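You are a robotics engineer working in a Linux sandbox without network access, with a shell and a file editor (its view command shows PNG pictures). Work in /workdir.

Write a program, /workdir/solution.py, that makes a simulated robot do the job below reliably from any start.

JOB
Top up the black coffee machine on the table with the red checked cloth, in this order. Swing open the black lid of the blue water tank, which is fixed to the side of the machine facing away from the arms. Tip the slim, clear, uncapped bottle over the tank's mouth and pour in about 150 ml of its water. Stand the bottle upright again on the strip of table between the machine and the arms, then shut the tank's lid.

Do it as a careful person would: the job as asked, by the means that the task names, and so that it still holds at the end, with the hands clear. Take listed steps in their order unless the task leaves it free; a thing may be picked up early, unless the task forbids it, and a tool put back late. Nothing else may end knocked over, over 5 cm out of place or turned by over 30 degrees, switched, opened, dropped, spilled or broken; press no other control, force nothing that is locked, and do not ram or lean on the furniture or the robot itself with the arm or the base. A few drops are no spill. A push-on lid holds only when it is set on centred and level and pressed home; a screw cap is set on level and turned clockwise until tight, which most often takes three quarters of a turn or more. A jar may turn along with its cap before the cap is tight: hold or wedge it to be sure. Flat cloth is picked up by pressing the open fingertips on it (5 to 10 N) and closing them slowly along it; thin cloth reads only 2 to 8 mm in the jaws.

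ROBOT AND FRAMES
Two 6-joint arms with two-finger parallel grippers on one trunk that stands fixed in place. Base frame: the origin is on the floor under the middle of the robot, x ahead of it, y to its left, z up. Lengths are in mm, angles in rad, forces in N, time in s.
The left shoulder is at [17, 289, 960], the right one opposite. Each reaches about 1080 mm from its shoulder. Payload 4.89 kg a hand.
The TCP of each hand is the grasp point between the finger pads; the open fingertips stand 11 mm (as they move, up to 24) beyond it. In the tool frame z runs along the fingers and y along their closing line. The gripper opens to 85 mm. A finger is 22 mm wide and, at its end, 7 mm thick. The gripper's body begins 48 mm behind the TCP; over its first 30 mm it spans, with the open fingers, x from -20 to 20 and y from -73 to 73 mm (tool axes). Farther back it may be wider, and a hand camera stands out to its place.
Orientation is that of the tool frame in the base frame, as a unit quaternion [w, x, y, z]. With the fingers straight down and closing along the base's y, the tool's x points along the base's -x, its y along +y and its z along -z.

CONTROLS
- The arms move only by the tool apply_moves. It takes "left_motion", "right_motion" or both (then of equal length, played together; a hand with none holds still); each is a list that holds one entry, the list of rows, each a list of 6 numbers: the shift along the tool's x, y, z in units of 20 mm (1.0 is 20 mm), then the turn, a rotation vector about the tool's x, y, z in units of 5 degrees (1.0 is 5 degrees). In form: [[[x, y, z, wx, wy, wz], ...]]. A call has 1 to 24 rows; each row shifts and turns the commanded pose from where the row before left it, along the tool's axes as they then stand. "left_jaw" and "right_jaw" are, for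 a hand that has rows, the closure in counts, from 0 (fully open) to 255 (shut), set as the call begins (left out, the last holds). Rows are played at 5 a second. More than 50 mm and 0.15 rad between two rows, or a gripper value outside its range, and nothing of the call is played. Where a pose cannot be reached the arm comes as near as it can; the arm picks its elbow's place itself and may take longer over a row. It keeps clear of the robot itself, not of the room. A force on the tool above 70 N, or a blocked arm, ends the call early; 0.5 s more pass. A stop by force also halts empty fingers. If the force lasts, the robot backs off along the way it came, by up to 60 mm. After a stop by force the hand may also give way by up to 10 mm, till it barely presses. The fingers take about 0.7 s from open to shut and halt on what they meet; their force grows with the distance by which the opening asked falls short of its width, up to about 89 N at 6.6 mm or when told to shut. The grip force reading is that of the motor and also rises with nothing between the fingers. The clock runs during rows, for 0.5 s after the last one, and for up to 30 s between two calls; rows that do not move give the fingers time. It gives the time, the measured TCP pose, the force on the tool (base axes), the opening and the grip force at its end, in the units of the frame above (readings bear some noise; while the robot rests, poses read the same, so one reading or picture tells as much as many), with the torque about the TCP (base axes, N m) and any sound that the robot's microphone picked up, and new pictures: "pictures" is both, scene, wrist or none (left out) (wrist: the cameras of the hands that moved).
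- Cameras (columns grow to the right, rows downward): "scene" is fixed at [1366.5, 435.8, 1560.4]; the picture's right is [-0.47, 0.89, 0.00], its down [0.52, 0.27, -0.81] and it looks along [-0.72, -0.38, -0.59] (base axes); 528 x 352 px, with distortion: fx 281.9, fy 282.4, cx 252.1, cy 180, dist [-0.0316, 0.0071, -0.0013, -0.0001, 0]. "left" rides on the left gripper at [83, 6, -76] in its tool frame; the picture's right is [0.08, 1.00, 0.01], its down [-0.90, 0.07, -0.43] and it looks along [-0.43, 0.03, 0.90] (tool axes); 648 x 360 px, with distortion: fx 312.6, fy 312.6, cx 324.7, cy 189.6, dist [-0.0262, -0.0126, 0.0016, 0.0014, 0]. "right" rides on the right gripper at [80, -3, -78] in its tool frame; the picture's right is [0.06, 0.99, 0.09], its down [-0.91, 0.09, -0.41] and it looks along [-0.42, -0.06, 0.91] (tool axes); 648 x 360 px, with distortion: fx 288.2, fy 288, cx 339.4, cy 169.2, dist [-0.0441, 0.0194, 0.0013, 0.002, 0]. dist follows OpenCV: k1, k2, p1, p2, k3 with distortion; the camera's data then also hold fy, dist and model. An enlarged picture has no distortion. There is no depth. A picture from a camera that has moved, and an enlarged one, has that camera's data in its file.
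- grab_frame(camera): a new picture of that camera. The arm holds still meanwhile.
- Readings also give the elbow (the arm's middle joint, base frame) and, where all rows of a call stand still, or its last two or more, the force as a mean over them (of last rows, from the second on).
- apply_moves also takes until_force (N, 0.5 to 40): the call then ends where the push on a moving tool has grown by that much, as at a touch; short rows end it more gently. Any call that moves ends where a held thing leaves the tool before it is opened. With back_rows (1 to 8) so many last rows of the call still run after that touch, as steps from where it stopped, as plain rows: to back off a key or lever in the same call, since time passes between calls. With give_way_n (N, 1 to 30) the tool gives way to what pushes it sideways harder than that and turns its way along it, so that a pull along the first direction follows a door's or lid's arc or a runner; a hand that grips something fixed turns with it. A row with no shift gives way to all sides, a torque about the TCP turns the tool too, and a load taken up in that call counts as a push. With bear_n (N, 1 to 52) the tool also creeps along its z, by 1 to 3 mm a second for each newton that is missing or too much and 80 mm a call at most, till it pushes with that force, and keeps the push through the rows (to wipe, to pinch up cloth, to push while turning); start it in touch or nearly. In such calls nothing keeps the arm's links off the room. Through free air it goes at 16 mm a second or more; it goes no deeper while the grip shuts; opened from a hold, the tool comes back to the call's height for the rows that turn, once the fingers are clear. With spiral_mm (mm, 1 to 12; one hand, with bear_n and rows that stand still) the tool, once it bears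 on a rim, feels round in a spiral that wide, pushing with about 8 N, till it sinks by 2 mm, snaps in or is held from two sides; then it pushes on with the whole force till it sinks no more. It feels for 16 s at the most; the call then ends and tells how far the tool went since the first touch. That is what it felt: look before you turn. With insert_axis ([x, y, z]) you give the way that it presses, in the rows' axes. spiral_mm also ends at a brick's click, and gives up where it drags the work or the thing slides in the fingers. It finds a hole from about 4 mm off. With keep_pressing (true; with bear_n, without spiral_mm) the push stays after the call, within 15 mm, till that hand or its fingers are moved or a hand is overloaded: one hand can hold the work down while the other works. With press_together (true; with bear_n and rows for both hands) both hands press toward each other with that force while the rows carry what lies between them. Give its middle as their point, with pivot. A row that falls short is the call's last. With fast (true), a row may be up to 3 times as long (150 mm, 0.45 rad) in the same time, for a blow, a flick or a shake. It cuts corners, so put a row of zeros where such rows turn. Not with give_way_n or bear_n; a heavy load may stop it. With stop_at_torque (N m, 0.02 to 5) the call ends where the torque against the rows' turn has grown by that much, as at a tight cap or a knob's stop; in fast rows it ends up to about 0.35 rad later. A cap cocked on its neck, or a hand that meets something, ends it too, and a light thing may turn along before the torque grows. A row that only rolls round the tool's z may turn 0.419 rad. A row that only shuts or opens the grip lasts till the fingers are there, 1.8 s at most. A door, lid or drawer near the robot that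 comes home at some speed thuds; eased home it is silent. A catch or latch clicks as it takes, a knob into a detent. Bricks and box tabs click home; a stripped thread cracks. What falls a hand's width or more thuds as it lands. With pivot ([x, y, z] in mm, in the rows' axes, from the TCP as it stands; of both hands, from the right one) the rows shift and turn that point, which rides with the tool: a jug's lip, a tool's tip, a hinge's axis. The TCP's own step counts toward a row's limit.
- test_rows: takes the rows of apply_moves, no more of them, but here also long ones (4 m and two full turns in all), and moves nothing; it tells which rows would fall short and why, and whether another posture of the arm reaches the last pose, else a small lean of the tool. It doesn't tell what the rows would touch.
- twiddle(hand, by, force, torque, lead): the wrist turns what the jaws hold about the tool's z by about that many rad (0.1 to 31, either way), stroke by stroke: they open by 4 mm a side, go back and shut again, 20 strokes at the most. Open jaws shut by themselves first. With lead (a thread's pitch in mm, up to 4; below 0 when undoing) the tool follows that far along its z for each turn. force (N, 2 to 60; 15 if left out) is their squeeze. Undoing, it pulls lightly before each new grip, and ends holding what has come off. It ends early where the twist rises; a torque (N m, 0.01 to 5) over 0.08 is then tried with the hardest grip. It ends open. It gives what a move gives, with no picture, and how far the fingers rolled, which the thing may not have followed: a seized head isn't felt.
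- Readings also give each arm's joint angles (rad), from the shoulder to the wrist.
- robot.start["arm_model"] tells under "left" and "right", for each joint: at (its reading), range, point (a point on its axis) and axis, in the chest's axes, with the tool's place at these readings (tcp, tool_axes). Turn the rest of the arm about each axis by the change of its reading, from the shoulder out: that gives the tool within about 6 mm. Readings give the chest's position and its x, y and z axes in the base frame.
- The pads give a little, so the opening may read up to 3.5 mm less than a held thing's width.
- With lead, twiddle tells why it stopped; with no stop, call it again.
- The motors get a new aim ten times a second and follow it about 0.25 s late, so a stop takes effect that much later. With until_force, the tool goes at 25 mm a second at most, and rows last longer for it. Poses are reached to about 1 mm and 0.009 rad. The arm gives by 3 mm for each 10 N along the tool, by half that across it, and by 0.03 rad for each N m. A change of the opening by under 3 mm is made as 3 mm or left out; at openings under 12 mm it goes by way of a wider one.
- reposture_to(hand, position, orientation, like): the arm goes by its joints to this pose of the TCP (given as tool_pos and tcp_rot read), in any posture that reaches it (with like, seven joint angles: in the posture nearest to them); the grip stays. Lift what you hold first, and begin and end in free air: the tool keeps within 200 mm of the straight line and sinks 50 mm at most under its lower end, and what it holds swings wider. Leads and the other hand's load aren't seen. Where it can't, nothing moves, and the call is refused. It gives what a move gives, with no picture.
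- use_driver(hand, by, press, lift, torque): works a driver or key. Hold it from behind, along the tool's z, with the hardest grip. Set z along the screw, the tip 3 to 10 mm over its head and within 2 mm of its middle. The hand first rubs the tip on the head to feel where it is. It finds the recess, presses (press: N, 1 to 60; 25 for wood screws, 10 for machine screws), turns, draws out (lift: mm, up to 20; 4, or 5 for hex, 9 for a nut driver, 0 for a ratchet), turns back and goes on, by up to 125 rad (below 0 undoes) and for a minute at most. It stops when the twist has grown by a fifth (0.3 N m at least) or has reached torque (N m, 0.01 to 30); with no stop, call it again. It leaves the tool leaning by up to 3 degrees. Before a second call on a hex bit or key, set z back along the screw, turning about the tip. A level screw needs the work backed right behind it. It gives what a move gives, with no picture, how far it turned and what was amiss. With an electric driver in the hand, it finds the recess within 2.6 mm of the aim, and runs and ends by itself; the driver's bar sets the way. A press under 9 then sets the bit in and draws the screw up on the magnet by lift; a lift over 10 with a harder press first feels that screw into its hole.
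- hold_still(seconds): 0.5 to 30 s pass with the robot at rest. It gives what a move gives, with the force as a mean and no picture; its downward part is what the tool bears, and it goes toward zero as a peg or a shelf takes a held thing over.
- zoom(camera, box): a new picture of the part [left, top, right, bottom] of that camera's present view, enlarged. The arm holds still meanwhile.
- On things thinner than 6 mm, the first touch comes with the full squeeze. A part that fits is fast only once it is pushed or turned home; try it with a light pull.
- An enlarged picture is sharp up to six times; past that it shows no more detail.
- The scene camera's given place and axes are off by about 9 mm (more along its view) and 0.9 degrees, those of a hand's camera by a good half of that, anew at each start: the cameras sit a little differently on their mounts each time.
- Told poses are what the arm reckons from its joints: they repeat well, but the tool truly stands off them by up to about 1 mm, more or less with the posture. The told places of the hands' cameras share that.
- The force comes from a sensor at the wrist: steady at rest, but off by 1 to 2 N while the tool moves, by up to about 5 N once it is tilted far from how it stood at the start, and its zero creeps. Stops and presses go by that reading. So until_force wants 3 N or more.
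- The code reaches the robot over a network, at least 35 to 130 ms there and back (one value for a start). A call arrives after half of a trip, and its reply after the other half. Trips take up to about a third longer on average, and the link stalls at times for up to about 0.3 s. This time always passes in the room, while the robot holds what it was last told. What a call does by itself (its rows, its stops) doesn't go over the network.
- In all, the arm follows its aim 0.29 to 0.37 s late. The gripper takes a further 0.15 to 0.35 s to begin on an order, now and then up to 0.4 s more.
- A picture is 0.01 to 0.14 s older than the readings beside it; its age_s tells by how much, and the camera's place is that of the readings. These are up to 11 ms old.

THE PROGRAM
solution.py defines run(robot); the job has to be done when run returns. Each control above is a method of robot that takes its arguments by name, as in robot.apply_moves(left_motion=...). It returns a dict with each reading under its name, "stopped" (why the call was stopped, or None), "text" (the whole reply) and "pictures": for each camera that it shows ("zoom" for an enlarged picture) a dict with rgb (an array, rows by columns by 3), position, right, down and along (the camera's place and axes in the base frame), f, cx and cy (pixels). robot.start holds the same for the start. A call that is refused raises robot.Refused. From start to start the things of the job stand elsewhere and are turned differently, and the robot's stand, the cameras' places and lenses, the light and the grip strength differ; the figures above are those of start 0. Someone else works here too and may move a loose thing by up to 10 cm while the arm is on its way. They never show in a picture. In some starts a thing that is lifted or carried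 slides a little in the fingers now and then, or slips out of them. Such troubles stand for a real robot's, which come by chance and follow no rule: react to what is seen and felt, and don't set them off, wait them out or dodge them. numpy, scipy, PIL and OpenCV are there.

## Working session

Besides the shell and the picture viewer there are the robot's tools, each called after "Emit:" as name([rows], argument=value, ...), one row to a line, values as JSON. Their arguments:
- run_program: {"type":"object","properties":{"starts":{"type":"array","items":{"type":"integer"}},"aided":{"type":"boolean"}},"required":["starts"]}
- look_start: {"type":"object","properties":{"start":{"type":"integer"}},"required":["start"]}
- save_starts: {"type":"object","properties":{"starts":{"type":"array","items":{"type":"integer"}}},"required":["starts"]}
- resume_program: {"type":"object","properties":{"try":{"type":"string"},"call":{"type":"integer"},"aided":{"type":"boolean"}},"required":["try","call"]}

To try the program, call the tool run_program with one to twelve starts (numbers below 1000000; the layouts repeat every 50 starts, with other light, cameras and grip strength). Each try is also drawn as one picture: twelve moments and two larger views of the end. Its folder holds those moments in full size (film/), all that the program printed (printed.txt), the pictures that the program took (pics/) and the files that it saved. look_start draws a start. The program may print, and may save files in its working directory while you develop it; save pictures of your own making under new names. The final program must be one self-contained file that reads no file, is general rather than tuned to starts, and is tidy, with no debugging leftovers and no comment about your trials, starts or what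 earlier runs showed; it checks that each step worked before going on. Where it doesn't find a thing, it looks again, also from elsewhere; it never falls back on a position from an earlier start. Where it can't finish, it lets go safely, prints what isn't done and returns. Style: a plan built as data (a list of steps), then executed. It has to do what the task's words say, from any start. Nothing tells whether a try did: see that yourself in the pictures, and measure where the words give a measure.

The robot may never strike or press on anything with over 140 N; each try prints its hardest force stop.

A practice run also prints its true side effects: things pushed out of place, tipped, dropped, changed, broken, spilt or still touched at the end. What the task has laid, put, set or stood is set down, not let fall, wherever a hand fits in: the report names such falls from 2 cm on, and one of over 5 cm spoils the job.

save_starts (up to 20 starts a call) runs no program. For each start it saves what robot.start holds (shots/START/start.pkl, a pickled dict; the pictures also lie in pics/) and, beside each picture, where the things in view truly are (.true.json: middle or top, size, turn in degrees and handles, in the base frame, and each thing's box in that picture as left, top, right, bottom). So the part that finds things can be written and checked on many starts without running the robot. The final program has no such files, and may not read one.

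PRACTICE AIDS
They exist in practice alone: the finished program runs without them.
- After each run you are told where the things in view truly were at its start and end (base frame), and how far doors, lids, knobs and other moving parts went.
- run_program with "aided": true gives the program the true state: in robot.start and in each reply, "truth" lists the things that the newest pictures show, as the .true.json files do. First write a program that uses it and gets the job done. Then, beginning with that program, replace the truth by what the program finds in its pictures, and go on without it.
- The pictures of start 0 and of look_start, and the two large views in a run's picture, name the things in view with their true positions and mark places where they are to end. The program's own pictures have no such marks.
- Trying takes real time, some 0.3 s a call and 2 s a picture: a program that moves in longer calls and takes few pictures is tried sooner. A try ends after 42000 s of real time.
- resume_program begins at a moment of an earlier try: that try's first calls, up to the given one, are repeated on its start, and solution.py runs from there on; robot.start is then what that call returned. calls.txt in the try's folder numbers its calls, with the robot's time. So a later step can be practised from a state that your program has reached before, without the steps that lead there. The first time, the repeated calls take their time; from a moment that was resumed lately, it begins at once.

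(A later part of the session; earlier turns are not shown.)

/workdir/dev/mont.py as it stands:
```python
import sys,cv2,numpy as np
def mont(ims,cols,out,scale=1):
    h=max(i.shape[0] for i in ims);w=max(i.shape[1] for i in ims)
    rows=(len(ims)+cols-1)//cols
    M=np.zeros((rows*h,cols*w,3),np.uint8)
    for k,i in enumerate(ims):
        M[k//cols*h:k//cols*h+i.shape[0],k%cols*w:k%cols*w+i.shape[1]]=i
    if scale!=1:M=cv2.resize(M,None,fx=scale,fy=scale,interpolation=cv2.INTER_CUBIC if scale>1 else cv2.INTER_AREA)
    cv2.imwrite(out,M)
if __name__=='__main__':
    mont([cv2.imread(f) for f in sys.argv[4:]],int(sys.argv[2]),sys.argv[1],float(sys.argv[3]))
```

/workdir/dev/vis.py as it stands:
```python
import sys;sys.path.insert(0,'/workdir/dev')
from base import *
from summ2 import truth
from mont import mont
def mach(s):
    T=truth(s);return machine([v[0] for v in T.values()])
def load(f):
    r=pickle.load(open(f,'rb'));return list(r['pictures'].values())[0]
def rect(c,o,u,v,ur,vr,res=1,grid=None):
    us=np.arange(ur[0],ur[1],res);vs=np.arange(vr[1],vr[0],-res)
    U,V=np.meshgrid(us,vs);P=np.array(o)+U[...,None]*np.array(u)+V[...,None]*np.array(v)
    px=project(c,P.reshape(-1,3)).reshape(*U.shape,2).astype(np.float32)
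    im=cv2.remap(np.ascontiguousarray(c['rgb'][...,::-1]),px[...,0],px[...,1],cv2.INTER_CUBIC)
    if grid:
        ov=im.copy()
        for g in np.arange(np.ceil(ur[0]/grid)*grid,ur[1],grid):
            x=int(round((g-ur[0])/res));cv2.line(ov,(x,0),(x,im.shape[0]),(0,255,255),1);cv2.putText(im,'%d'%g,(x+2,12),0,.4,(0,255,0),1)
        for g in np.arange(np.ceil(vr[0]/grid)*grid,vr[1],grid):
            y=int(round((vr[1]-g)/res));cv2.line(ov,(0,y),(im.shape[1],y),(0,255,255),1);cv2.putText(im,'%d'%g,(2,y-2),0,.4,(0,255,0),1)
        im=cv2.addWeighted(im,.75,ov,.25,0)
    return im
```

```bash
cd /workdir && cat src/p4_hands.py src/p5_choose.py
```

```text
# ---------------------------------------------------------------- driving the robot

ROW_UNITS = np.array([20.0] * 3 + [5 * DEG] * 3)
SHUT = 0.0


class Hands:
    """The robot's controls in terms of poses."""

    def __init__(self, robot):
        self.robot = robot
        self.reading = robot.start
        self.aim = {hand: self.pose(hand) for hand in SIDES}

    def pose(self, hand):
        w, x, y, z = self.reading[hand + "_tcp_rot"]
        return make_pose(self.reading[hand + "_tool_pos"], Rotation.from_quat([x, y, z, w]).as_matrix())

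    def joints(self, hand):
        return np.delete(np.array(self.reading[hand + "_joint angles"], float), 2)

    def width(self, hand):
        return self.reading[hand + "_width"]

    def force(self, hand, seconds=0.5):
        """The mean force on a hand at rest."""
        self.reading = self.robot.hold_still(seconds=seconds)
        return np.array(self.reading[hand + "_mean force"])

    def follow(self, hand, poses, **options):
        """Play one row for each pose; returns why the robot stopped early, or None."""
        for part in np.array_split(poses, -(-len(poses) // 24)):
            rows = step_between(np.concatenate([[self.aim[hand]], part[:-1]]), part) / ROW_UNITS
            motion = {hand + "_motion": [rows.tolist()]}
            if "fall short" in self.robot.test_rows(**motion)["text"]:
                raise Failed(f"the {hand} arm cannot go the way that was planned")
            self.reading = self.robot.apply_moves(**motion, **options)
            stopped = self.reading["stopped"]
            if not stopped and "out of reach" in self.reading["text"]:
                stopped = "out of reach"
            self.aim[hand] = self.pose(hand) if stopped else part[-1]
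            if stopped:
                return stopped
        return None

    def glide(self, hand, goals, mm=25.0, rad=0.08, **options):
        """Go straight from goal to goal, by at most mm and rad a row."""
        corners = [self.aim[hand], *goals]
        poses = np.concatenate([straight(a, b, mm, rad) for a, b in zip(corners, corners[1:])])
        return self.follow(hand, poses, **options)

    def swing(self, hand, waypoints, pace=1.0):
        """Go from waypoint to waypoint by the joints, easing in and out of every call."""
        self.aim[hand] = self.pose(hand)
        for a, b in zip(waypoints, waypoints[1:]):
            fine = tool_pose(hand, np.linspace(a, b, 400))
            steps = step_between(fine[:-1], fine[1:])
            effort = np.maximum(np.linalg.norm(steps[:, :3], axis=1) / 38, np.linalg.norm(steps[:, 3:], axis=1) / 0.115)
            effort = np.r_[0, np.cumsum(np.maximum(effort, np.abs(b - a).max() / 399 / 0.13))] / pace
            calls = int(effort[-1] / 21) + 1
            count = int(effort[-1] / calls) + 3
            speed = np.tile(np.minimum(np.minimum(np.arange(count) + 1, count - np.arange(count)), 3), calls)
            share = np.interp(np.cumsum(speed) / speed.sum() * effort[-1], effort, np.linspace(0, 1, 400))
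            for poses in np.split(tool_pose(hand, a + share[:, None] * (b - a)), calls):
                stopped = self.follow(hand, poses)
                if stopped or np.linalg.norm(step_between(self.pose(hand), poses[-1])[:3]) > 12:
                    raise Failed(f"the {hand} arm did not get through: {stopped or 'it is off its way'}")

    def set_jaw(self, hand, width):
        counts = int(np.clip(round(255 * (1 - width / OPEN)), 0, 255))
        self.reading = self.robot.apply_moves(**{hand + "_motion": [[[0.0] * 6] * 3], hand + "_jaw": counts})


# ---------------------------------------------------------------- choosing how to do each step

DEBUG = []


def best_of(rate, ranges, count=4000, rounds=7, brood=200):
    """A random search that narrows in on the choice of the highest merit; returns both."""
    low, high = np.array(ranges, float).T
    choices = RNG.uniform(low, high, (count, len(low)))
    merit = rate(choices)
    for spread in 0.1 * 0.7 ** np.arange(rounds):
        best = np.argsort(-merit)[:brood // 10]
        fresh = choices[RNG.choice(best, brood)] + spread * (high - low) * RNG.normal(size=(brood, len(low)))
        fresh = np.clip(fresh, low, high)
        choices, merit = np.vstack([choices[best], fresh]), np.r_[merit[best], rate(fresh)]
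    return merit.max(), choices[merit.argmax()]


def blend(*shares):
    """One merit from several margins, each given as a share of what would be ample; below 0 if one is lacking."""
    shares = np.clip(np.broadcast_arrays(*shares), -3, 1)
    DEBUG[:] = shares
    least = shares.min(0)
    return np.where(least > 0, least * (0.7 + 0.3 * shares.mean(0)), np.minimum(shares, 0).sum(0))


FINGERTIPS = np.vstack([grid(np.linspace(-11, 11, 7), [-7.5, 0, 7.5], np.linspace(-12, 24, 13)),
                        grid([-7, 0, 7], [-12.5, 12.5], np.linspace(-12, 12, 9))])
LID_LEAD = 3 * DEG
BACK_OFF = shift(0, 0, -40.0)


def lid_half_thickness(points):
    """Half the thickness of the lid's plate or handle above points of the lid frame."""
    x, y = points[..., 0], points[..., 1]
    dx, dy = np.abs(x - HANDLE_MIDDLE[0]) - HANDLE_HALF + 8, y - HANDLE_MIDDLE[1] + 8
    off_bar = np.hypot(np.maximum(dx, 0), np.maximum(dy, 0)) + np.minimum(np.maximum(dx, dy), 0) - 8
    half = np.where((np.abs(off_bar) < HANDLE_RADIUS) & (y > 0),
                    np.sqrt(np.abs(HANDLE_RADIUS ** 2 - off_bar ** 2)), -np.inf)
    x0, x1, y0, y1, z0, z1 = LID_BOXES[0]
    return np.where((x > x0) & (x < x1) & (y > y0) & (y < y1), (z1 - z0) / 2, half)


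def lid_touches(styles, side, angles):
    """Poses in the lid frame at which shut fingertips touch the handle from below (side -1) or above (1).

    A style is: the place along the handle, the fingers' bearing in the lid's plane, their dip
    through that plane with the lid shut and with it open, and their roll.
    """
    along, bearing, dip_shut, dip_open, roll = styles.T[..., None]
    dip = dip_shut + (dip_open - dip_shut) * np.clip(angles / LID_OPEN, 0, 1)
    poses = (shift(*HANDLE_MIDDLE) @ shift(along, 2.5, 0) @ turn(2, -bearing) @ turn(0, np.pi / 2 + dip)
             @ turn(2, roll) @ shift(0, 0, -6.0))
    points = FINGERTIPS @ np.swapaxes(poses[..., :3, :3], -1, -2) + poses[..., None, :3, 3]
    poses[..., 2, 3] += side * (lid_half_thickness(points) - side * (points[..., 2] - HANDLE_MIDDLE[2])).max(-1)
    return poses


@dataclass
class Stroke:
    """A way to push the lid along its arc."""
    merit: float
    style: np.ndarray
    hand: str
    side: int

    def poses(self, machine, angles):
        angles = np.atleast_1d(angles)
        return machine @ turn(0, angles) @ lid_touches(self.style[None], self.side, angles)[0]


def choose_stroke(room, hand, side):
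    """The roomiest way to lift the lid by its handle (side -1) or to press it shut (side 1)."""
    room = replace(room, lid_angles=(), arms={})
    angles = np.linspace(-LID_LEAD * (side < 0), LID_OPEN + LID_LEAD * (side > 0), 7)
    body = hand_balls(SHUT, pads=False)
    tips = np.pad(FINGERTIPS[FINGERTIPS[:, 2] > 23], ((0, 0), (0, 1)))

    def rate(styles):
        touches = lid_touches(styles, side, angles)
        paths = room.machine @ turn(0, angles) @ touches
        paths = np.concatenate([paths[:, :1] @ BACK_OFF, paths, paths[:, -1:] @ BACK_OFF], 1)
        _, slack, gap = room.rate(hand, paths, body)
        lid_gap = box_gap(place_balls(touches, body), LID_BOXES).min(-1)
        tip_gap = box_gap(place_balls(turn(0, angles) @ touches, tips), MACHINE_BOXES + [TANK_BOX]).min(-1)
        askew = 0.5 * styles[:, 2] ** 2 + 0.3 * styles[:, 3] ** 2 + 0.1 * np.sin(2 * styles[:, 4]) ** 2
        return blend(slack / 0.2, gap / 18, lid_gap / 9, tip_gap / 7) * (1 - askew)

    ranges = [(-34, 34), (-100 * DEG, 100 * DEG), (-10 * DEG, 35 * DEG), (-45 * DEG, 35 * DEG), (-2.4, 3.9)]
    st = Stroke(*best_of(rate, ranges), hand, side)
    rate(st.style[None])
    return st


STAND_OFF = shift(0, 0, -85.0)
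LIFT = shift(0, 0, 65.0)
HELD_WIDTH = 2 * BOTTLE_RADIUS


def bottle_gap(balls):
    """Least gap between a bottle and balls of its frame."""
    out, up = np.hypot(balls[..., 0], balls[..., 1])[..., None], balls[..., 2, None]
    heights = np.linspace(0, BOTTLE_HEIGHT, 40)
    apart = np.hypot(np.maximum(out - np.interp(heights, *BOTTLE_SHAPE.T), 0), up - heights)
    return (apart.min(-1) - balls[..., 3]).min(-1)


def side_grips():
    """Tool poses in the bottle frame that hold its body from the side and touch it with the pads alone."""
    height, pitch, roll = grid([75, 105], np.array([5, 13, 19, 25]) * DEG, [0, np.pi]).T
    grips = shift(0, 0, height) @ turn(1, np.pi / 2 + pitch) @ turn(2, roll)
    return grips[bottle_gap(place_balls(grips, hand_balls(HELD_WIDTH, pads=False))) > 4]


def laden_balls(grip):
    """Balls that cover a hand and the bottle in it."""
    return np.vstack([hand_balls(HELD_WIDTH), place_balls(np.linalg.inv(grip), BOTTLE_BALLS)])


def tipped(styles, tilts):
    """Poses in the machine frame of a bottle tipped over the tank, with its lip just above the mouth.

    A style is: the bearing toward which it pours, the lip's place along the tank, the bottle's
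    spin about its own axis, and extra height.
    """
    bearing, along, spin, extra = styles.T[..., None]
    rise = 18 + extra + BOTTLE_HEIGHT * np.maximum(np.cos(tilts), 0) + (BOTTLE_RADIUS - NECK_RADIUS) * np.sin(tilts)
    return (shift(*MOUTH) @ shift(along, 0, rise) @ turn(2, bearing) @ shift(-18, 0, 0) @ turn(1, tilts)
            @ shift(-NECK_RADIUS, 0, -BOTTLE_HEIGHT) @ turn(2, spin))


def choose_tipping(room, hand, grip, near):
    """The roomiest style of pouring with this grip, not far from the joint angles near."""
    tilts = np.array([CARRY_TILT, 62 * DEG, 78 * DEG, 90 * DEG, MOST_TILT])

    def rate(styles):
        joints, slack, gap = room.rate(hand, room.machine @ tipped(styles, tilts) @ grip, laden_balls(grip))
        way = np.linalg.norm(np.nan_to_num(joints[:, 0] - near) * JOINT_WEIGHTS, axis=1)
        return blend(slack / 0.3, gap / 14) * (1 - 0.06 * way - styles[:, 3] / 200 - np.abs(styles[:, 1]) / 300)

    return best_of(rate, [(-200 * DEG, 20 * DEG), (-22, 22), (-130 * DEG, 130 * DEG), (0, 25)], 500, 4, 60)


def choose_stances(room, hand, grip, spots, step):
    """For each spot, the roomiest side from which to take or leave the bottle.

    Returns the merits, the bottle's spins and the joint angles with the bottle lifted.
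    """
    spins = np.arange(0, 2 * np.pi, step)
    poses = (room.standing(spots.T)[:, None] @ turn(2, spins) @ grip).reshape(-1, 4, 4)
    joints, slack, gap = room.rate(hand, np.stack([poses @ STAND_OFF, poses, LIFT @ poses], 1), hand_balls(OPEN))
    merit = blend(slack / 0.25, gap / 25).reshape(len(spots), -1)
    best = np.argmax(merit + 0.1 * ndimage.gaussian_filter1d(merit.clip(0), 0.3 / step, mode="wrap"), 1)
    rows = np.arange(len(spots))
    return merit[rows, best], spins[best], joints[rows * len(spins) + best, -1]


def on_strip(spots):
    """Whether a bottle at these spots stands wholly on the strip."""
    middle, half = np.add(STRIP[0::2], STRIP[1::2]) / 2, np.subtract(STRIP[1::2], STRIP[0::2]) / 2
    return np.all(np.abs(spots - middle) <= half - BOTTLE_RADIUS, axis=-1)


@dataclass
class Leg:
    """One hand's turn with the bottle: it takes it, pours if tipping is given, and leaves it at the spot."""
    hand: str
    grip: np.ndarray
    spot: np.ndarray
    tipping: np.ndarray = None


def choose_legs(room, with_pour):
    """The roomiest way of the bottle onto the strip, by way of the tank if asked.

    Where no one hand reaches everything, the hands pass the bottle on by standing it on the table.
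    """
    spots = grid(np.arange(-195, 216, 25), np.mean(STRIP[2:]) + np.r_[-22, 0:401:40])
    spots = np.vstack([room.bottle, spots[room.elbow_room(spots) > BOTTLE_RADIUS + 3]])
    room = replace(room, bottle=None, arms={})
    holds = list(itertools.product(SIDES, side_grips()))
    merits, _, joints = map(np.array, zip(*(choose_stances(room, *hold, spots, 9 * DEG) for hold in holds)))

    def cost(merit):
        return 1 / np.maximum(merit, 1e-6)

    reach = cost(merits)
    crowding = cost(np.minimum((room.elbow_room(spots) - BOTTLE_RADIUS) / 25, 1))
    way = np.linalg.norm(np.nan_to_num(joints[:, :, None] - joints[:, None]) * JOINT_WEIGHTS, axis=-1)
    moving = reach[:, :, None] + reach[:, None] + crowding + 0.1 * way
    pouring, tippings = np.full_like(moving, 1e7), {}
    for k in range(len(holds) * with_pour):
        merit, tippings[k] = choose_tipping(room, *holds[k], joints[k, 0])
        pouring[k] = moving[k] + 2 * cost(merit)
    count = len(spots)
    graph = np.block([[moving.min(0), pouring.min(0)], [np.zeros((count, count)), moving.min(0)]])
    total, before = dijkstra(graph, indices=0 if with_pour else count, return_predecessors=True)
    node = count + np.argmin(total[count:] + 1e6 * ~on_strip(spots))
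    if total[node] > 1e3 or not on_strip(spots[node - count]):
        raise Failed("the hands have no room to handle the bottle")
    DEBUG[:] = [total[node]]
    legs = []
    while before[node] >= 0:
        pours, a, b = before[node] < count <= node, before[node] % count, node % count
        k = (pouring if pours else moving)[:, a, b].argmin()
        legs.insert(0, Leg(*holds[k], spots[b], tippings[k] if pours else None))
        DEBUG.insert(1, np.r_[merits[k, a], merits[k, b], 1 / crowding[b], 2 / (pouring - moving)[k, a, b]])
        node = before[node]
    return legs


PARKED = np.array([-0.7, -0.25, 1.3, 1.0, 1.57, 0.0])


def hidden(eyes, points, boxes):
    """Whether boxes lie between eyes and points, all in one frame."""
    ray = points - eyes + 1e-6
    blocked = np.zeros(ray.shape[:-1], bool)
    for box in np.asarray(boxes, float):
        a, b = (box[0::2] - eyes) / ray, (box[1::2] - eyes) / ray
        blocked |= np.minimum(a, b).max(-1).clip(0) < np.maximum(a, b).min(-1).clip(None, 1)
    return blocked


def choose_view(room, hand, eye, sights, distances, near, before=()):
    """Joint angles, not far from near, at which a hand's camera has sights (machine frame) in clear view.

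    eye is the camera's pose in the tool frame; the view is to differ from the camera poses before.
    """
    def cameras(choices):
        bearing, slant, distance, roll = choices.T
        return (shift(*sights.mean(0)) @ turn(2, bearing) @ turn(1, np.pi - slant) @ turn(2, roll + bearing)
                @ shift(0, 0, -distance) @ turn(0, -6 * DEG))

    def rate(choices):
        poses = cameras(choices)
        joints, slack, gap = room.rate(hand, (room.machine @ poses @ np.linalg.inv(eye))[:, None], hand_balls(OPEN))
        clear = 1 - hidden(poses[:, None, :3, 3], sights, MACHINE_BOXES + [TANK_BOX]).mean(1)
        way = np.linalg.norm(np.nan_to_num(joints[:, 0] - near) * JOINT_WEIGHTS, axis=1)
        steps = [step_between(pose, room.machine @ poses) for pose in before]
        novelty = [np.hypot(step[:, 3], step[:, 4]) / (28 * DEG) for step in steps]
        novelty += [np.abs(step[:, 5]) / (50 * DEG) for step in steps]
        return blend(slack / 0.25, gap / 60, clear / 0.8, *novelty) * (1 - 0.1 * way)

    merit, choice = best_of(rate, [(-np.pi, np.pi), (5 * DEG, 65 * DEG), distances, (-np.pi, np.pi)], 1500, 3, 100)
    if merit <= 0:
        raise Failed(f"the {hand} hand has no place to look from")
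    return solve_arm(hand, room.machine @ cameras(choice) @ np.linalg.inv(eye))
```

```bash
cd /workdir && cat src/p6_see.py dev/j1.py dev/lib.py dev/show.py dev/t_cloth.py
```

```text
# ---------------------------------------------------------------- pictures

class View:
    """One picture. Its camera's pose is the told one, put right by the camera's entry in mounts."""

    def __init__(self, camera, picture, mounts):
        self.camera, self.mounts = camera, mounts
        self.rgb = np.asarray(picture["rgb"], np.float32)
        axes = np.column_stack([picture["right"], picture["down"], picture["along"]])
        self.told = make_pose(picture["position"], Rotation.from_matrix(axes).as_matrix())
        self.focus = np.array([picture["f"], picture.get("fy") or picture["f"]])
        self.centre = np.array([picture["cx"], picture["cy"]])
        self.dist = np.zeros(5) if picture.get("dist") is None else np.asarray(picture["dist"])
        self.redness = (self.rgb[..., 0] - self.rgb[..., 1]) / (self.rgb[..., 0] + self.rgb[..., 1] + 30)

    @property
    def pose(self):
        return self.told @ twist(self.mounts[self.camera])

    def pixels(self, points):
        """Where points of the base frame appear; NaN if they lie behind or far beside the camera."""
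        x, y, z = np.moveaxis(carry(np.linalg.inv(self.pose), points), -1, 0)
        z = np.where(z > 0.45 * np.hypot(x, y), z, np.nan)
        x, y = x / z, y / z
        k1, k2, p1, p2, k3 = self.dist
        r = x * x + y * y
        gain = 1 + r * (k1 + r * (k2 + r * k3))
        bent = [x * gain + 2 * p1 * x * y + p2 * (r + 2 * x * x), y * gain + 2 * p2 * x * y + p1 * (r + 2 * y * y)]
        return np.stack(bent, -1) * self.focus + self.centre


def sample(image, pixels):
    """The image's values at pixels, NaN outside it."""
    flat = np.nan_to_num(pixels, nan=-9).reshape(len(pixels), -1, 2).astype(np.float32)
    values = cv2.remap(image, flat, None, cv2.INTER_LINEAR, borderMode=cv2.BORDER_CONSTANT, borderValue=(np.nan,) * 4)
    return values.reshape(pixels.shape[:-1] + image.shape[2:])


# ---------------------------------------------------------------- finding the table and the machine

CHECK = 37.5
CHECK_MIDDLE = np.array([0.0, 0.0, TABLE_Z])
CELL = 12


def floor_plan(frame, reach, step):
    """A square of points in a frame's x-y plane, indexed by x and y."""
    line = np.arange(-reach + step / 2, reach, step)
    return carry(frame, np.stack([*np.meshgrid(line, line, indexing="ij"), np.zeros((len(line),) * 2)], -1))


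def read_checks(view, cloth, reach):
    """For points of the cloth's plane: the check pattern's two waves, and whether it shows clean there."""
    points = floor_plan(cloth, reach, CHECK / CELL)
    redness = sample(view.redness, view.pixels(points))
    shown = ndimage.minimum_filter(np.isfinite(redness), CELL + 1, mode="constant")
    redness = np.nan_to_num(redness).astype(float)
    window = np.r_[0.5, np.ones(CELL - 1), 0.5] / CELL

    def mean(values):
        return cv2.sepFilter2D(values, -1, window, window)

    phase = 2 * np.pi / CHECK * carry(np.linalg.inv(cloth), points)[..., :2]
    waves = mean(redness[..., None] * np.cos(phase)) + 1j * mean(redness[..., None] * np.sin(phase))
    power = np.abs(waves).prod(-1)
    clean = shown & (4 * power > 0.72 * (mean(redness ** 2) - mean(redness) ** 2)) & (power > 0.03 ** 2)
    if clean.any():
        clean &= power > 0.35 * np.median(power[clean])
    return points, waves, clean, shown

import pickle,time
np.set_printoptions(suppress=True,linewidth=200,precision=2)
class Job:
    def __init__(self, robot):
        self.robot, self.hands = robot, Hands(robot)
        self.mounts = {camera: np.zeros(6) for camera in robot.start["pictures"]}
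        self.views = [View(hand, robot.start["pictures"][hand], self.mounts) for hand in SIDES]
        self.eyes = {view.camera: np.linalg.inv(self.hands.pose(view.camera)) @ view.told for view in self.views}
        self.truth={t['name']:t for t in robot.start['truth']};self.n=0
        for c in robot.start['pictures']:self.keep('start',c,robot.start['pictures'][c])
    def keep(self,tag,cam,pic,**more):
        pickle.dump(dict(tag=tag,camera=cam,picture=pic,truth=dict(self.truth),reading={k:v for k,v in self.hands.reading.items() if k not in('pictures','truth')},**more),open(f'{self.n:03d}_{tag}_{cam}.pkl','wb'));self.n+=1
    def look(self,cam,tag,**more):
        r=self.robot.grab_frame(camera=cam);self.truth.update({t['name']:t for t in r['truth']});self.keep(tag,cam,r['pictures'][cam],**more)
        return View(cam,r['pictures'][cam],self.mounts)
    def go(self,hand,q,grip=None):
        h=self.hands;self.room.arms={k:h.joints(k) for k in SIDES}
        if np.abs(q-h.joints(hand)).max()<0.03:return
        w=self.room.route(hand,solve_arm(hand,h.pose(hand)),q,hand_balls(min(h.width(hand),OPEN)) if grip is None else laden_balls(grip),grip)
        h.swing(hand,w,1 if grip is None else .6)
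    def survey(self):
        T=self.truth;p=np.array(T['water tank lid']['pivot']);d=np.array(T['coffee table']['top'])-p
        M=shift(*p)@turn(2,np.arctan2(d[1],d[0])-np.arctan2(-317,-5.1))
        room=self.room=Room(M,bottle=carry(np.linalg.inv(M),T['soda bottle']['centre'])[:2])
        sights=grid(np.linspace(-230,230,6),np.linspace(-350,100,6),[TABLE_Z]);sights=sights[box_gap(np.pad(sights,((0,0),(0,1)))[:,None],MACHINE_BOXES+[TANK_BOX])>10]
        for hand in SIDES:
            first=[v for v in self.views if v.camera==hand][0]
            seen=sights[~hidden(carry(np.linalg.inv(M),first.pose[:3,3]),sights,MACHINE_BOXES+[TANK_BOX])]
            self.go(OTHER[hand],PARKED)
            for k in range(4):
                room.arms={k:self.hands.joints(k) for k in SIDES}
                self.go(hand,choose_view(room,hand,self.eyes[hand],seen,(450,700),self.hands.joints(hand),[v.pose for v in self.views if v.camera==hand]))
                self.views.append(self.look(hand,'survey'))
        pts=floor_plan(MAP_MIDDLE,MAP_REACH,MAP_STEP)
        room.clutter=ndimage.distance_transform_edt(~((pts[...,0]>-50)&(pts[...,0]<170)&(pts[...,1]>-330)&(pts[...,1]<-200)|(pts[...,0]>130)&(pts[...,0]<280)&(np.abs(pts[...,1]+40)<35)))*MAP_STEP
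    def begin_stroke(self,side,angle):
        h=self.hands;st=max((choose_stroke(self.room,hand,side) for hand in SIDES),key=lambda s:s.merit);print(st)
        self.go(OTHER[st.hand],PARKED);h.set_jaw(st.hand,SHUT)
        p=st.poses(self.room.machine,angle)[0]
        self.go(st.hand,solve_arm(st.hand,p@BACK_OFF))
        if h.glide(st.hand,[p],mm=5,until_force=6):raise Failed('in the way')
        self.look(st.hand,'lid')
        return st
    def sweep(self,st,a,b,step,**kw):
        r=self.hands.glide(st.hand,st.poses(self.room.machine,np.linspace(a,b,int(np.ceil(abs(b-a)/step))+1)[1:]*DEG),mm=10,**kw)
        A=np.arange(-10,95,.25);k=np.linalg.norm(st.poses(self.room.machine,A*DEG)[:,:3,3]-self.hands.pose(st.hand)[:3,3],axis=1).argmin()
        return r,A[k]
    def open_lid(self):
        h=self.hands;st=self.begin_stroke(-1,-LID_LEAD);hand=st.hand;f0=h.force(hand);o=[]
        for a in np.arange(-3,12,1.5):
            r,b=self.sweep(st,a,a+1.5,.75);t=h.reading['text'];f=h.force(hand)-f0;o.append('%.1f:%.1f %.0f/%.0f%s'%(a+1.5,b,f[2],np.linalg.norm(f),' heard' if 'heard' in t else ''))
            if r or np.linalg.norm(f)>58:print(o);raise Failed('stuck')
        print(o)
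        print(self.sweep(st,12,70,2,until_force=15));r,a=self.sweep(st,70,88,.75,until_force=6);print(bool(r),a)
        p=st.poses(self.room.machine,(a-4)*DEG)[0];h.glide(hand,[p,p@BACK_OFF],mm=8);self.look(hand,'lid');print('lid',self.truth['water tank lid']['now'])
        self.room.lid_angles=(LID_OPEN,)
        self.go(hand,PARKED);h.set_jaw(hand,OPEN)
    def shut_lid(self):
        h=self.hands;st=self.begin_stroke(1,LID_OPEN+LID_LEAD);hand=st.hand;o=[]
        print(self.sweep(st,83,6,2,until_force=15));f0=h.force(hand)
        for a in np.arange(6,-12,-1):
            r,b=self.sweep(st,a,a-1,.5);t=h.reading['text'];f=h.force(hand)-f0;t+=h.reading['text'];o.append('%.1f:%.1f %.0f/%.0f'%(a-1,b,f[2],np.linalg.norm(f)))
            if 'click' in t or r or np.linalg.norm(f)>56:break
        print(o,'click' in t)
        p=st.poses(self.room.machine,4*DEG)[0];h.glide(hand,[p,p@BACK_OFF],mm=8);self.look(hand,'lid')
        self.room.lid_angles=(0,);self.go(hand,PARKED)
    def inhand(self,leg,tag):
        self.look(leg.hand,tag,grip=leg.grip);b=self.truth['soda bottle'];B=self.hands.pose(leg.hand)@np.linalg.inv(leg.grip)
        return '%s %s/%.1f w%.1f'%((carry(np.linalg.inv(B),b['centre'])-[0,0,97.5]).round(1),b['tilt'],np.arccos(B[2,2])/DEG,self.hands.width(leg.hand))
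    def bottle(self):
        h=self.hands;room=self.room
        for leg in choose_legs(room,True):
            hand=leg.hand;print(hand,leg.grip[2],leg.spot,leg.tipping)
            self.go(OTHER[hand],PARKED)
            def stance(spot):
                _,sp,q=choose_stances(replace(room,bottle=None),hand,leg.grip,np.array([spot]),3*DEG);return room.standing(spot)@turn(2,sp[0])@leg.grip,q[0]
            def spot(): 
                b=carry(np.linalg.inv(room.machine),self.truth['soda bottle']['centre'])[:2]
                if np.abs(b-room.bottle).max()>4:print('MOVED',room.bottle,b,self.n)
                room.bottle=b
            p,q=stance(room.bottle)
            self.go(hand,choose_view(room,hand,self.eyes[hand],grid([room.bottle[0]],[room.bottle[1]],TABLE_Z+np.array([5,95,190])),(380,450),q));self.look(hand,'far');spot()
            for k in range(3):
                p,q=stance(room.bottle);b=room.bottle
                self.go(hand,solve_arm(hand,p@STAND_OFF));self.look(hand,'near');spot()
                if np.abs(b-room.bottle).max()<2:break
            h.aim[hand]=h.pose(hand)
            h.glide(hand,[p@shift(0,0,-50)],mm=10);self.look(hand,'near');spot()
            h.glide(hand,[p],mm=5,until_force=5);self.look(hand,'at');spot()
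            h.set_jaw(hand,72);print('grip',h.width(hand),h.reading[hand+'_gripper_force']);f0=h.force(hand)
            room.bottle=None;r=h.glide(hand,[LIFT@p],mm=10);print(r,'weight',h.force(hand)-f0,self.inhand(leg,'held'))
            if leg.tipping is not None:
                P=lambda t:room.machine@tipped(leg.tipping,np.atleast_1d(t)*DEG)@leg.grip
                def tip(a,b,step=3):
                    r=h.follow(hand,P(np.linspace(a,b,int(np.ceil(abs(b-a)/step))+1)[1:]))
                    if r:print(r)
                def levels():
                    tip(72,45);o=self.inhand(leg,'level');tip(45,60);self.inhand(leg,'level');tip(60,72);self.inhand(leg,'level');return o
                self.go(hand,solve_arm(hand,P(45)[0]),leg.grip);tip(45,72);print(levels())
                for t,sec in [(88,3),(91,3),(93,3),(95,3)]:
                    f0=h.force(hand,1);t0=h.reading['t']
                    tip(72,t-4);tip(t-4,t,1);h.force(hand,sec);real=np.arccos((h.pose(hand)@np.linalg.inv(leg.grip))[2,2])/DEG;tip(t,72);h.force(hand,.5)
                    f=h.force(hand,1)-f0;print('POUR',t,round(real,2),sec,f*102,round(h.reading['t']-t0,1),levels())
                tip(72,45)
            room.bottle=None
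            p,q=stance(leg.spot);self.go(hand,q,leg.grip);print(self.inhand(leg,'held'))
            r=h.glide(hand,[shift(0,0,-12)@p],mm=2,until_force=4);print('down',bool(r),h.pose(hand)[2,3]-p[2,3])
            h.set_jaw(hand,OPEN);h.glide(hand,[h.aim[hand]@STAND_OFF],mm=8);room.bottle=leg.spot;self.look(hand,'near');spot()
def run(robot):
    j=Job(robot);j.survey();j.open_lid();j.bottle();j.shut_lid()
import sys,glob;sys.path.insert(0,'/workdir/dev')
import pickle,time
from vis import mach,rect,mont,load
for f in sorted(glob.glob('/workdir/src/p*.py')): exec(compile(open(f).read(),f,'exec'))
np.set_printoptions(suppress=True,linewidth=200,precision=2)
def true_room(s):
    P,M,T=mach(s%50);m=make_pose(P,M)
    return Room(m,bottle=carry(np.linalg.inv(m),T['soda bottle']['centre'])[:2]),T
def start_of(s): return pickle.load(open(f'/workdir/shots/{s}/start.pkl','rb'))
import sys,pickle,cv2,numpy as np
def tile(ims,cols,out,sc=1):
    H=max(i.shape[0] for i in ims);W=max(i.shape[1] for i in ims)
    ims=[np.pad(i,((0,H-i.shape[0]),(0,W-i.shape[1]),(0,0))) for i in ims];ims+=[ims[0]*0]*(-len(ims)%cols)
    im=np.vstack([np.hstack(ims[i:i+cols]) for i in range(0,len(ims),cols)]).clip(0,255).astype(np.uint8)
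    cv2.imwrite(out,cv2.resize(im,None,fx=sc,fy=sc,interpolation=cv2.INTER_AREA if sc<1 else cv2.INTER_CUBIC))
if __name__=='__main__':
    ims=[]
    for f in sys.argv[4:]:
        im=pickle.load(open(f,'rb'))['picture']['rgb'][...,::-1].copy();cv2.putText(im,'/'.join(f.split('/')[-2:])[:-4],(2,14),0,.5,(0,255,0),1);ims.append(im)
    tile(ims,int(sys.argv[2]),sys.argv[1],float(sys.argv[3]))
from lib import *
import os
S=sorted(int(d) for d in os.listdir('/workdir/shots'))
out=[];ims=[]
for s in S:
    st=start_of(s);room,T=true_room(s);mounts={c:np.zeros(6) for c in st['pictures']}
    for c in SIDES:
        v=View(c,st['pictures'][c],mounts);cloth=room.machine@shift(0,-112.5,TABLE_Z)
        pts,w,clean,shown=read_checks(v,cloth,450)
        if not clean.any():print(s,c,'none');continue
        m=w[clean].mean(0);d=np.angle(w[clean]/m)*CHECK/2/np.pi;p=carry(np.linalg.inv(room.machine),pts[clean])
        A=np.c_[p[:,:2]-[0,-150],np.ones(len(p))];k=np.linalg.lstsq(A,d,rcond=None)[0]
        out.append(np.r_[np.angle(m)*CHECK/2/np.pi+k[2],k[:2].ravel()*1000,np.abs(w[clean]).mean(0)])
        print(s,c,clean.sum()//144,out[-1])
        if len(ims)<20:
            im=np.nan_to_num(sample(v.rgb,v.pixels(pts)))[...,::-1].copy();im[clean,1]=255;ims.append(im.astype(np.uint8))
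out=np.array(out);print(np.median(out,0),out.std(0))
cv2.imwrite('/workdir/pics/m4.png',np.vstack([np.hstack(ims[i:i+5]) for i in range(0,20,5)]))
```

```bash
cd /workdir && cat dev/vis.py && ls runs runs/015_start7 && cat runs/015_start7/printed.txt && python3 -c "
import pickle
d=pickle.load(open('runs/015_start7/003_survey_left.pkl','rb'))
import pprint
pprint.pprint(d['truth'])
pprint.pprint({k:v for k,v in d['picture'].items() if k!='rgb'})
pprint.pprint(d['reading'])
"; python3 dev/show.py pics/a.png 3 0.8 runs/015_start7/00*.pkl runs/015_start7/010*.pkl runs/015_start7/011*.pkl
```

```text
import sys;sys.path.insert(0,'/workdir/dev')
from base import *
from summ2 import truth
from mont import mont
def mach(s):
    T=truth(s);return machine([v[0] for v in T.values()])
def load(f):
    r=pickle.load(open(f,'rb'));return list(r['pictures'].values())[0]
def rect(c,o,u,v,ur,vr,res=1,grid=None):
    us=np.arange(ur[0],ur[1],res);vs=np.arange(vr[1],vr[0],-res)
    U,V=np.meshgrid(us,vs);P=np.array(o)+U[...,None]*np.array(u)+V[...,None]*np.array(v)
    px=project(c,P.reshape(-1,3)).reshape(*U.shape,2).astype(np.float32)
    im=cv2.remap(np.ascontiguousarray(c['rgb'][...,::-1]),px[...,0],px[...,1],cv2.INTER_CUBIC)
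    if grid:
        ov=im.copy()
        for g in np.arange(np.ceil(ur[0]/grid)*grid,ur[1],grid):
            x=int(round((g-ur[0])/res));cv2.line(ov,(x,0),(x,im.shape[0]),(0,255,255),1);cv2.putText(im,'%d'%g,(x+2,12),0,.4,(0,255,0),1)
        for g in np.arange(np.ceil(vr[0]/grid)*grid,vr[1],grid):
            y=int(round((vr[1]-g)/res));cv2.line(ov,(0,y),(im.shape[1],y),(0,255,255),1);cv2.putText(im,'%d'%g,(2,y-2),0,.4,(0,255,0),1)
        im=cv2.addWeighted(im,.75,ov,.25,0)
    return im
runs:
002_start1
004_start0
005_start8
007_start2
008_start2
009_start2
010_start2
011_start2
012_start2
013_start2
014_start2
015_start7
015_start9

runs/015_start7:
000_start_scene.pkl
001_start_right.pkl
002_start_left.pkl
003_survey_left.pkl
004_survey_left.pkl
005_survey_left.pkl
006_survey_left.pkl
007_survey_right.pkl
008_survey_right.pkl
009_survey_right.pkl
010_survey_right.pkl
011_lid_right.pkl
012_lid_right.pkl
013_far_left.pkl
014_near_left.pkl
015_near_left.pkl
016_at_left.pkl
017_held_left.pkl
018_level_left.pkl
019_level_left.pkl
020_level_left.pkl
021_level_left.pkl
022_level_left.pkl
023_level_left.pkl
024_level_left.pkl
025_level_left.pkl
026_level_left.pkl
027_level_left.pkl
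028_level_left.pkl
029_level_left.pkl
030_level_left.pkl
031_level_left.pkl
032_level_left.pkl
033_held_left.pkl
034_near_left.pkl
035_lid_right.pkl
036_lid_right.pkl
calls.txt
film
film.png
pics
printed.txt
solution.py
Stroke(merit=np.float64(0.29622344428638364), style=array([33.57,  1.33,  0.24,  0.28, -0.01]), hand='right', side=-1)
['-1.5:-1.0 0/1', '0.0:0.2 0/0', '1.5:1.8 0/0', '3.0:3.5 0/1', '4.5:4.8 0/0', '6.0:6.5 0/0', '7.5:7.8 0/0', '9.0:9.2 0/1', '10.5:10.8 0/1', '12.0:12.2 -0/0']
(None, np.float64(70.5))
True 80.75
lid 80.0
left [ 0.95  0.   -0.33 75.  ] [-157.27 -332.75] [-1.41  0.19  1.52  0.4 ]
grip 78.7 31.5
None weight [ 0.21 -0.16 -3.98] [ 1.5 -0.2  0.4] 0/0.3 w78.7
[ 0.5 -0.4 -0.4] 45/44.7 w78.1
POUR 88 87.92 3 [ 22.44  -5.1  -16.32] 11.6 [ 0.1 -0.1 -0.3] 45/44.9 w78.1
POUR 91 90.69 3 [ 3.06 36.72 44.88] 12.7 [-1.   0.5 -0.5] 45/44.7 w76.4
POUR 93 92.71 3 [ 26.52   9.18 -44.88] 12.2 [-1.2 -0.  -0.5] 45/44.6 w76.4
POUR 95 94.44 3 [ 44.88 -22.44   8.16] 12.5 [-1.1 -0.3 -0.4] 45/44.8 w76.4
[  1.6  -0.4 -16.2] 7/0.2 w75.9
down True 19.399999999999977
MOVED [-157.27 -332.75] [-144.59 -339.62] 35
Stroke(merit=np.float64(0.42685360015798296), style=array([34.  ,  1.28,  0.6 , -0.2 ,  3.19]), hand='right', side=1)
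(None, np.float64(6.25))
['5.0:5.0 -0/0', '4.0:4.2 0/0', '3.0:3.0 -0/0', '2.0:2.2 -0/0', '1.0:2.0 3/3', '0.0:1.8 8/8', '-1.0:1.8 11/11', '-2.0:1.5 16/16', '-3.0:1.2 20/21', '-4.0:1.0 25/25', '-5.0:1.0 28/29', '-6.0:0.8 34/34', '-7.0:0.5 37/37', '-8.0:0.5 43/44', '-9.0:0.2 48/49', '-10.0:-1.2 44/46'] True
{'coffee machine water tank': {'centre': [772.0, -72.0, 914.0],
                               'foot_top_z': [787.0, 1042.0],
                               'name': 'coffee machine water tank',
                               'size': [116.0, 174.0, 255.0],
                               'tilt': 0,
                               'yaw': 175.0},
 'coffee table': {'name': 'coffee table',
                  'size': [480.0, 120.0],
                  'top': [407.0, -1.0, 711.0],
                  'yaw': 85.0},
 'paper cup': {'centre': [664.0, 10.0, 1157.0],
               'foot_top_z': [1114.0, 1200.0],
               'name': 'paper cup',
               'size': [71.0, 68.0, 85.0],
               'tilt': 180,
               'yaw': 48.0},
 'small coffee button': {'axis': [-0.09, -1.0, 0.0],
                         'centre': [543.0, 60.0, 1022.0],
                         'handles': [[544.0, 63.0, 1022.0]],
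                         'moves': 'slides',
                         'name': 'small coffee button',
                         'now': -0.0,
                         'shut_open': [0.0, 4.0]},
 'soda bottle': {'centre': [405.0, 152.0, 809.0],
                 'foot_top_z': [711.0, 906.0],
                 'name': 'soda bottle',
                 'size': [80.0, 76.0, 195.0],
                 'tilt': 0,
                 'yaw': 121.0},
 'sugar sachet': {'centre': [533.0, -83.0, 1122.0],
                  'foot_top_z': [1119.0, 1125.0],
                  'name': 'sugar sachet',
                  'size': [62.0, 36.0, 6.0],
                  'tilt': 0,
                  'yaw': -92.0},
 'water tank lid': {'axis': [-0.09, -1.0, 0.0],
                    'centre': [777.0, -72.0, 1067.0],
                    'handles': [[849.0, -77.0, 1087.0]],
                    'moves': 'turns',
                    'name': 'water tank lid',
                    'now': 15.1,
                    'pivot': [722.0, -35.0, 1059.0],
                    'shut_open': [0.0, 80.0]},
 'wooden stirrer': {'centre': [559.0, -85.0, 1144.0],
                    'foot_top_z': [1143.0, 1146.0],
                    'name': 'wooden stirrer',
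                    'size': [140.0, 8.0, 2.0],
                    'tilt': 0,
                    'yaw': -95.0}}
{'age_s': 0.052,
 'along': array([ 0.0979, -0.3706, -0.9236]),
 'cx': 313.3,
 'cy': 177.6,
 'dist': array([-0.0095, -0.0048, -0.0005, -0.0006,  0.    ]),
 'down': array([ 0.4569, -0.8077,  0.3726]),
 'f': 239.3,
 'fy': 239.7,
 'model': 'radial',
 'position': array([ 436.2,  205.2, 1345.2]),
 'right': array([ 0.8842,  0.4584, -0.0903])}
{'chest axes': [[1.0, 0.0, 0.0], [0.0, 1.0, 0.0], [0.0, 0.0, 1.0]],
 'chest position': [0.1, 0.0, 960.0],
 "left joints allow a turn about the tool's z of": [2.269, -3.665],
 'left_elbow': [90.0, 403.1, 1384.0],
 'left_force': [-0.3, 0.1, 0.1],
 'left_gripper_force': 0.0,
 'left_joint angles': [0.298, 0.079, 0.0, 1.152, 1.127, 1.475, -0.738],
 'left_moment': [-0.02, -0.04, 0.01],
 'left_tcp_rot': [-0.04, 0.493, 0.867, -0.058],
 'left_tool_pos': [470.2, 128.9, 1264.8],
 'left_width': 85.1,
 'right_elbow': [-16.1, -347.0, 1372.0],
 'right_force': [-0.1, -0.3, 0.2],
 'right_gripper_force': 0.1,
 'right_joint angles': [-0.696, -0.25, 0.0, 1.3, 1.002, 1.573, 0.005],
 'right_moment': [0.03, -0.01, -0.01],
 'right_tcp_rot': [-0.023, 0.343, 0.939, 0.008],
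 'right_tool_pos': [393.8, -525.1, 1320.0],
 'right_width': 85.1,
 'stopped': None,
 't': 6.9,
 'text': 't: 6.9\n'
         'left_tool_pos: [470.2, 128.9, 1264.8]\n'
         'left_tcp_rot: [-0.04, 0.493, 0.867, -0.058]\n'
         'left_force: [-0.3, 0.1, 0.1]\n'
         'left_moment: [-0.02, -0.04, 0.01]\n'
         'left_width: 85.1\n'
         'left_gripper_force: 0.0\n'
         'left_joint angles: [0.298, 0.079, 0.0, 1.152, 1.127, 1.475, -0.738]\n'
         'left_elbow: [90.0, 403.1, 1384.0]\n'
         'right_tool_pos: [393.8, -525.1, 1320.0]\n'
         'right_tcp_rot: [-0.023, 0.343, 0.939, 0.008]\n'
         'right_force: [-0.1, -0.3, 0.2]\n'
         'right_moment: [0.03, -0.01, -0.01]\n'
         'right_width: 85.1\n'
         'right_gripper_force: 0.1\n'
         'right_joint angles: [-0.696, -0.25, 0.0, 1.3, 1.002, 1.573, 0.005]\n'
         'right_elbow: [-16.1, -347.0, 1372.0]\n'
         "left joints allow a turn about the tool's z of: [2.269, -3.665]\n"
         'chest position: [0.1, 0.0, 960.0]\n'
         'chest axes: [[1.0, 0.0, 0.0], [0.0, 1.0, 0.0], [0.0, 0.0, 1.0]]'}
```

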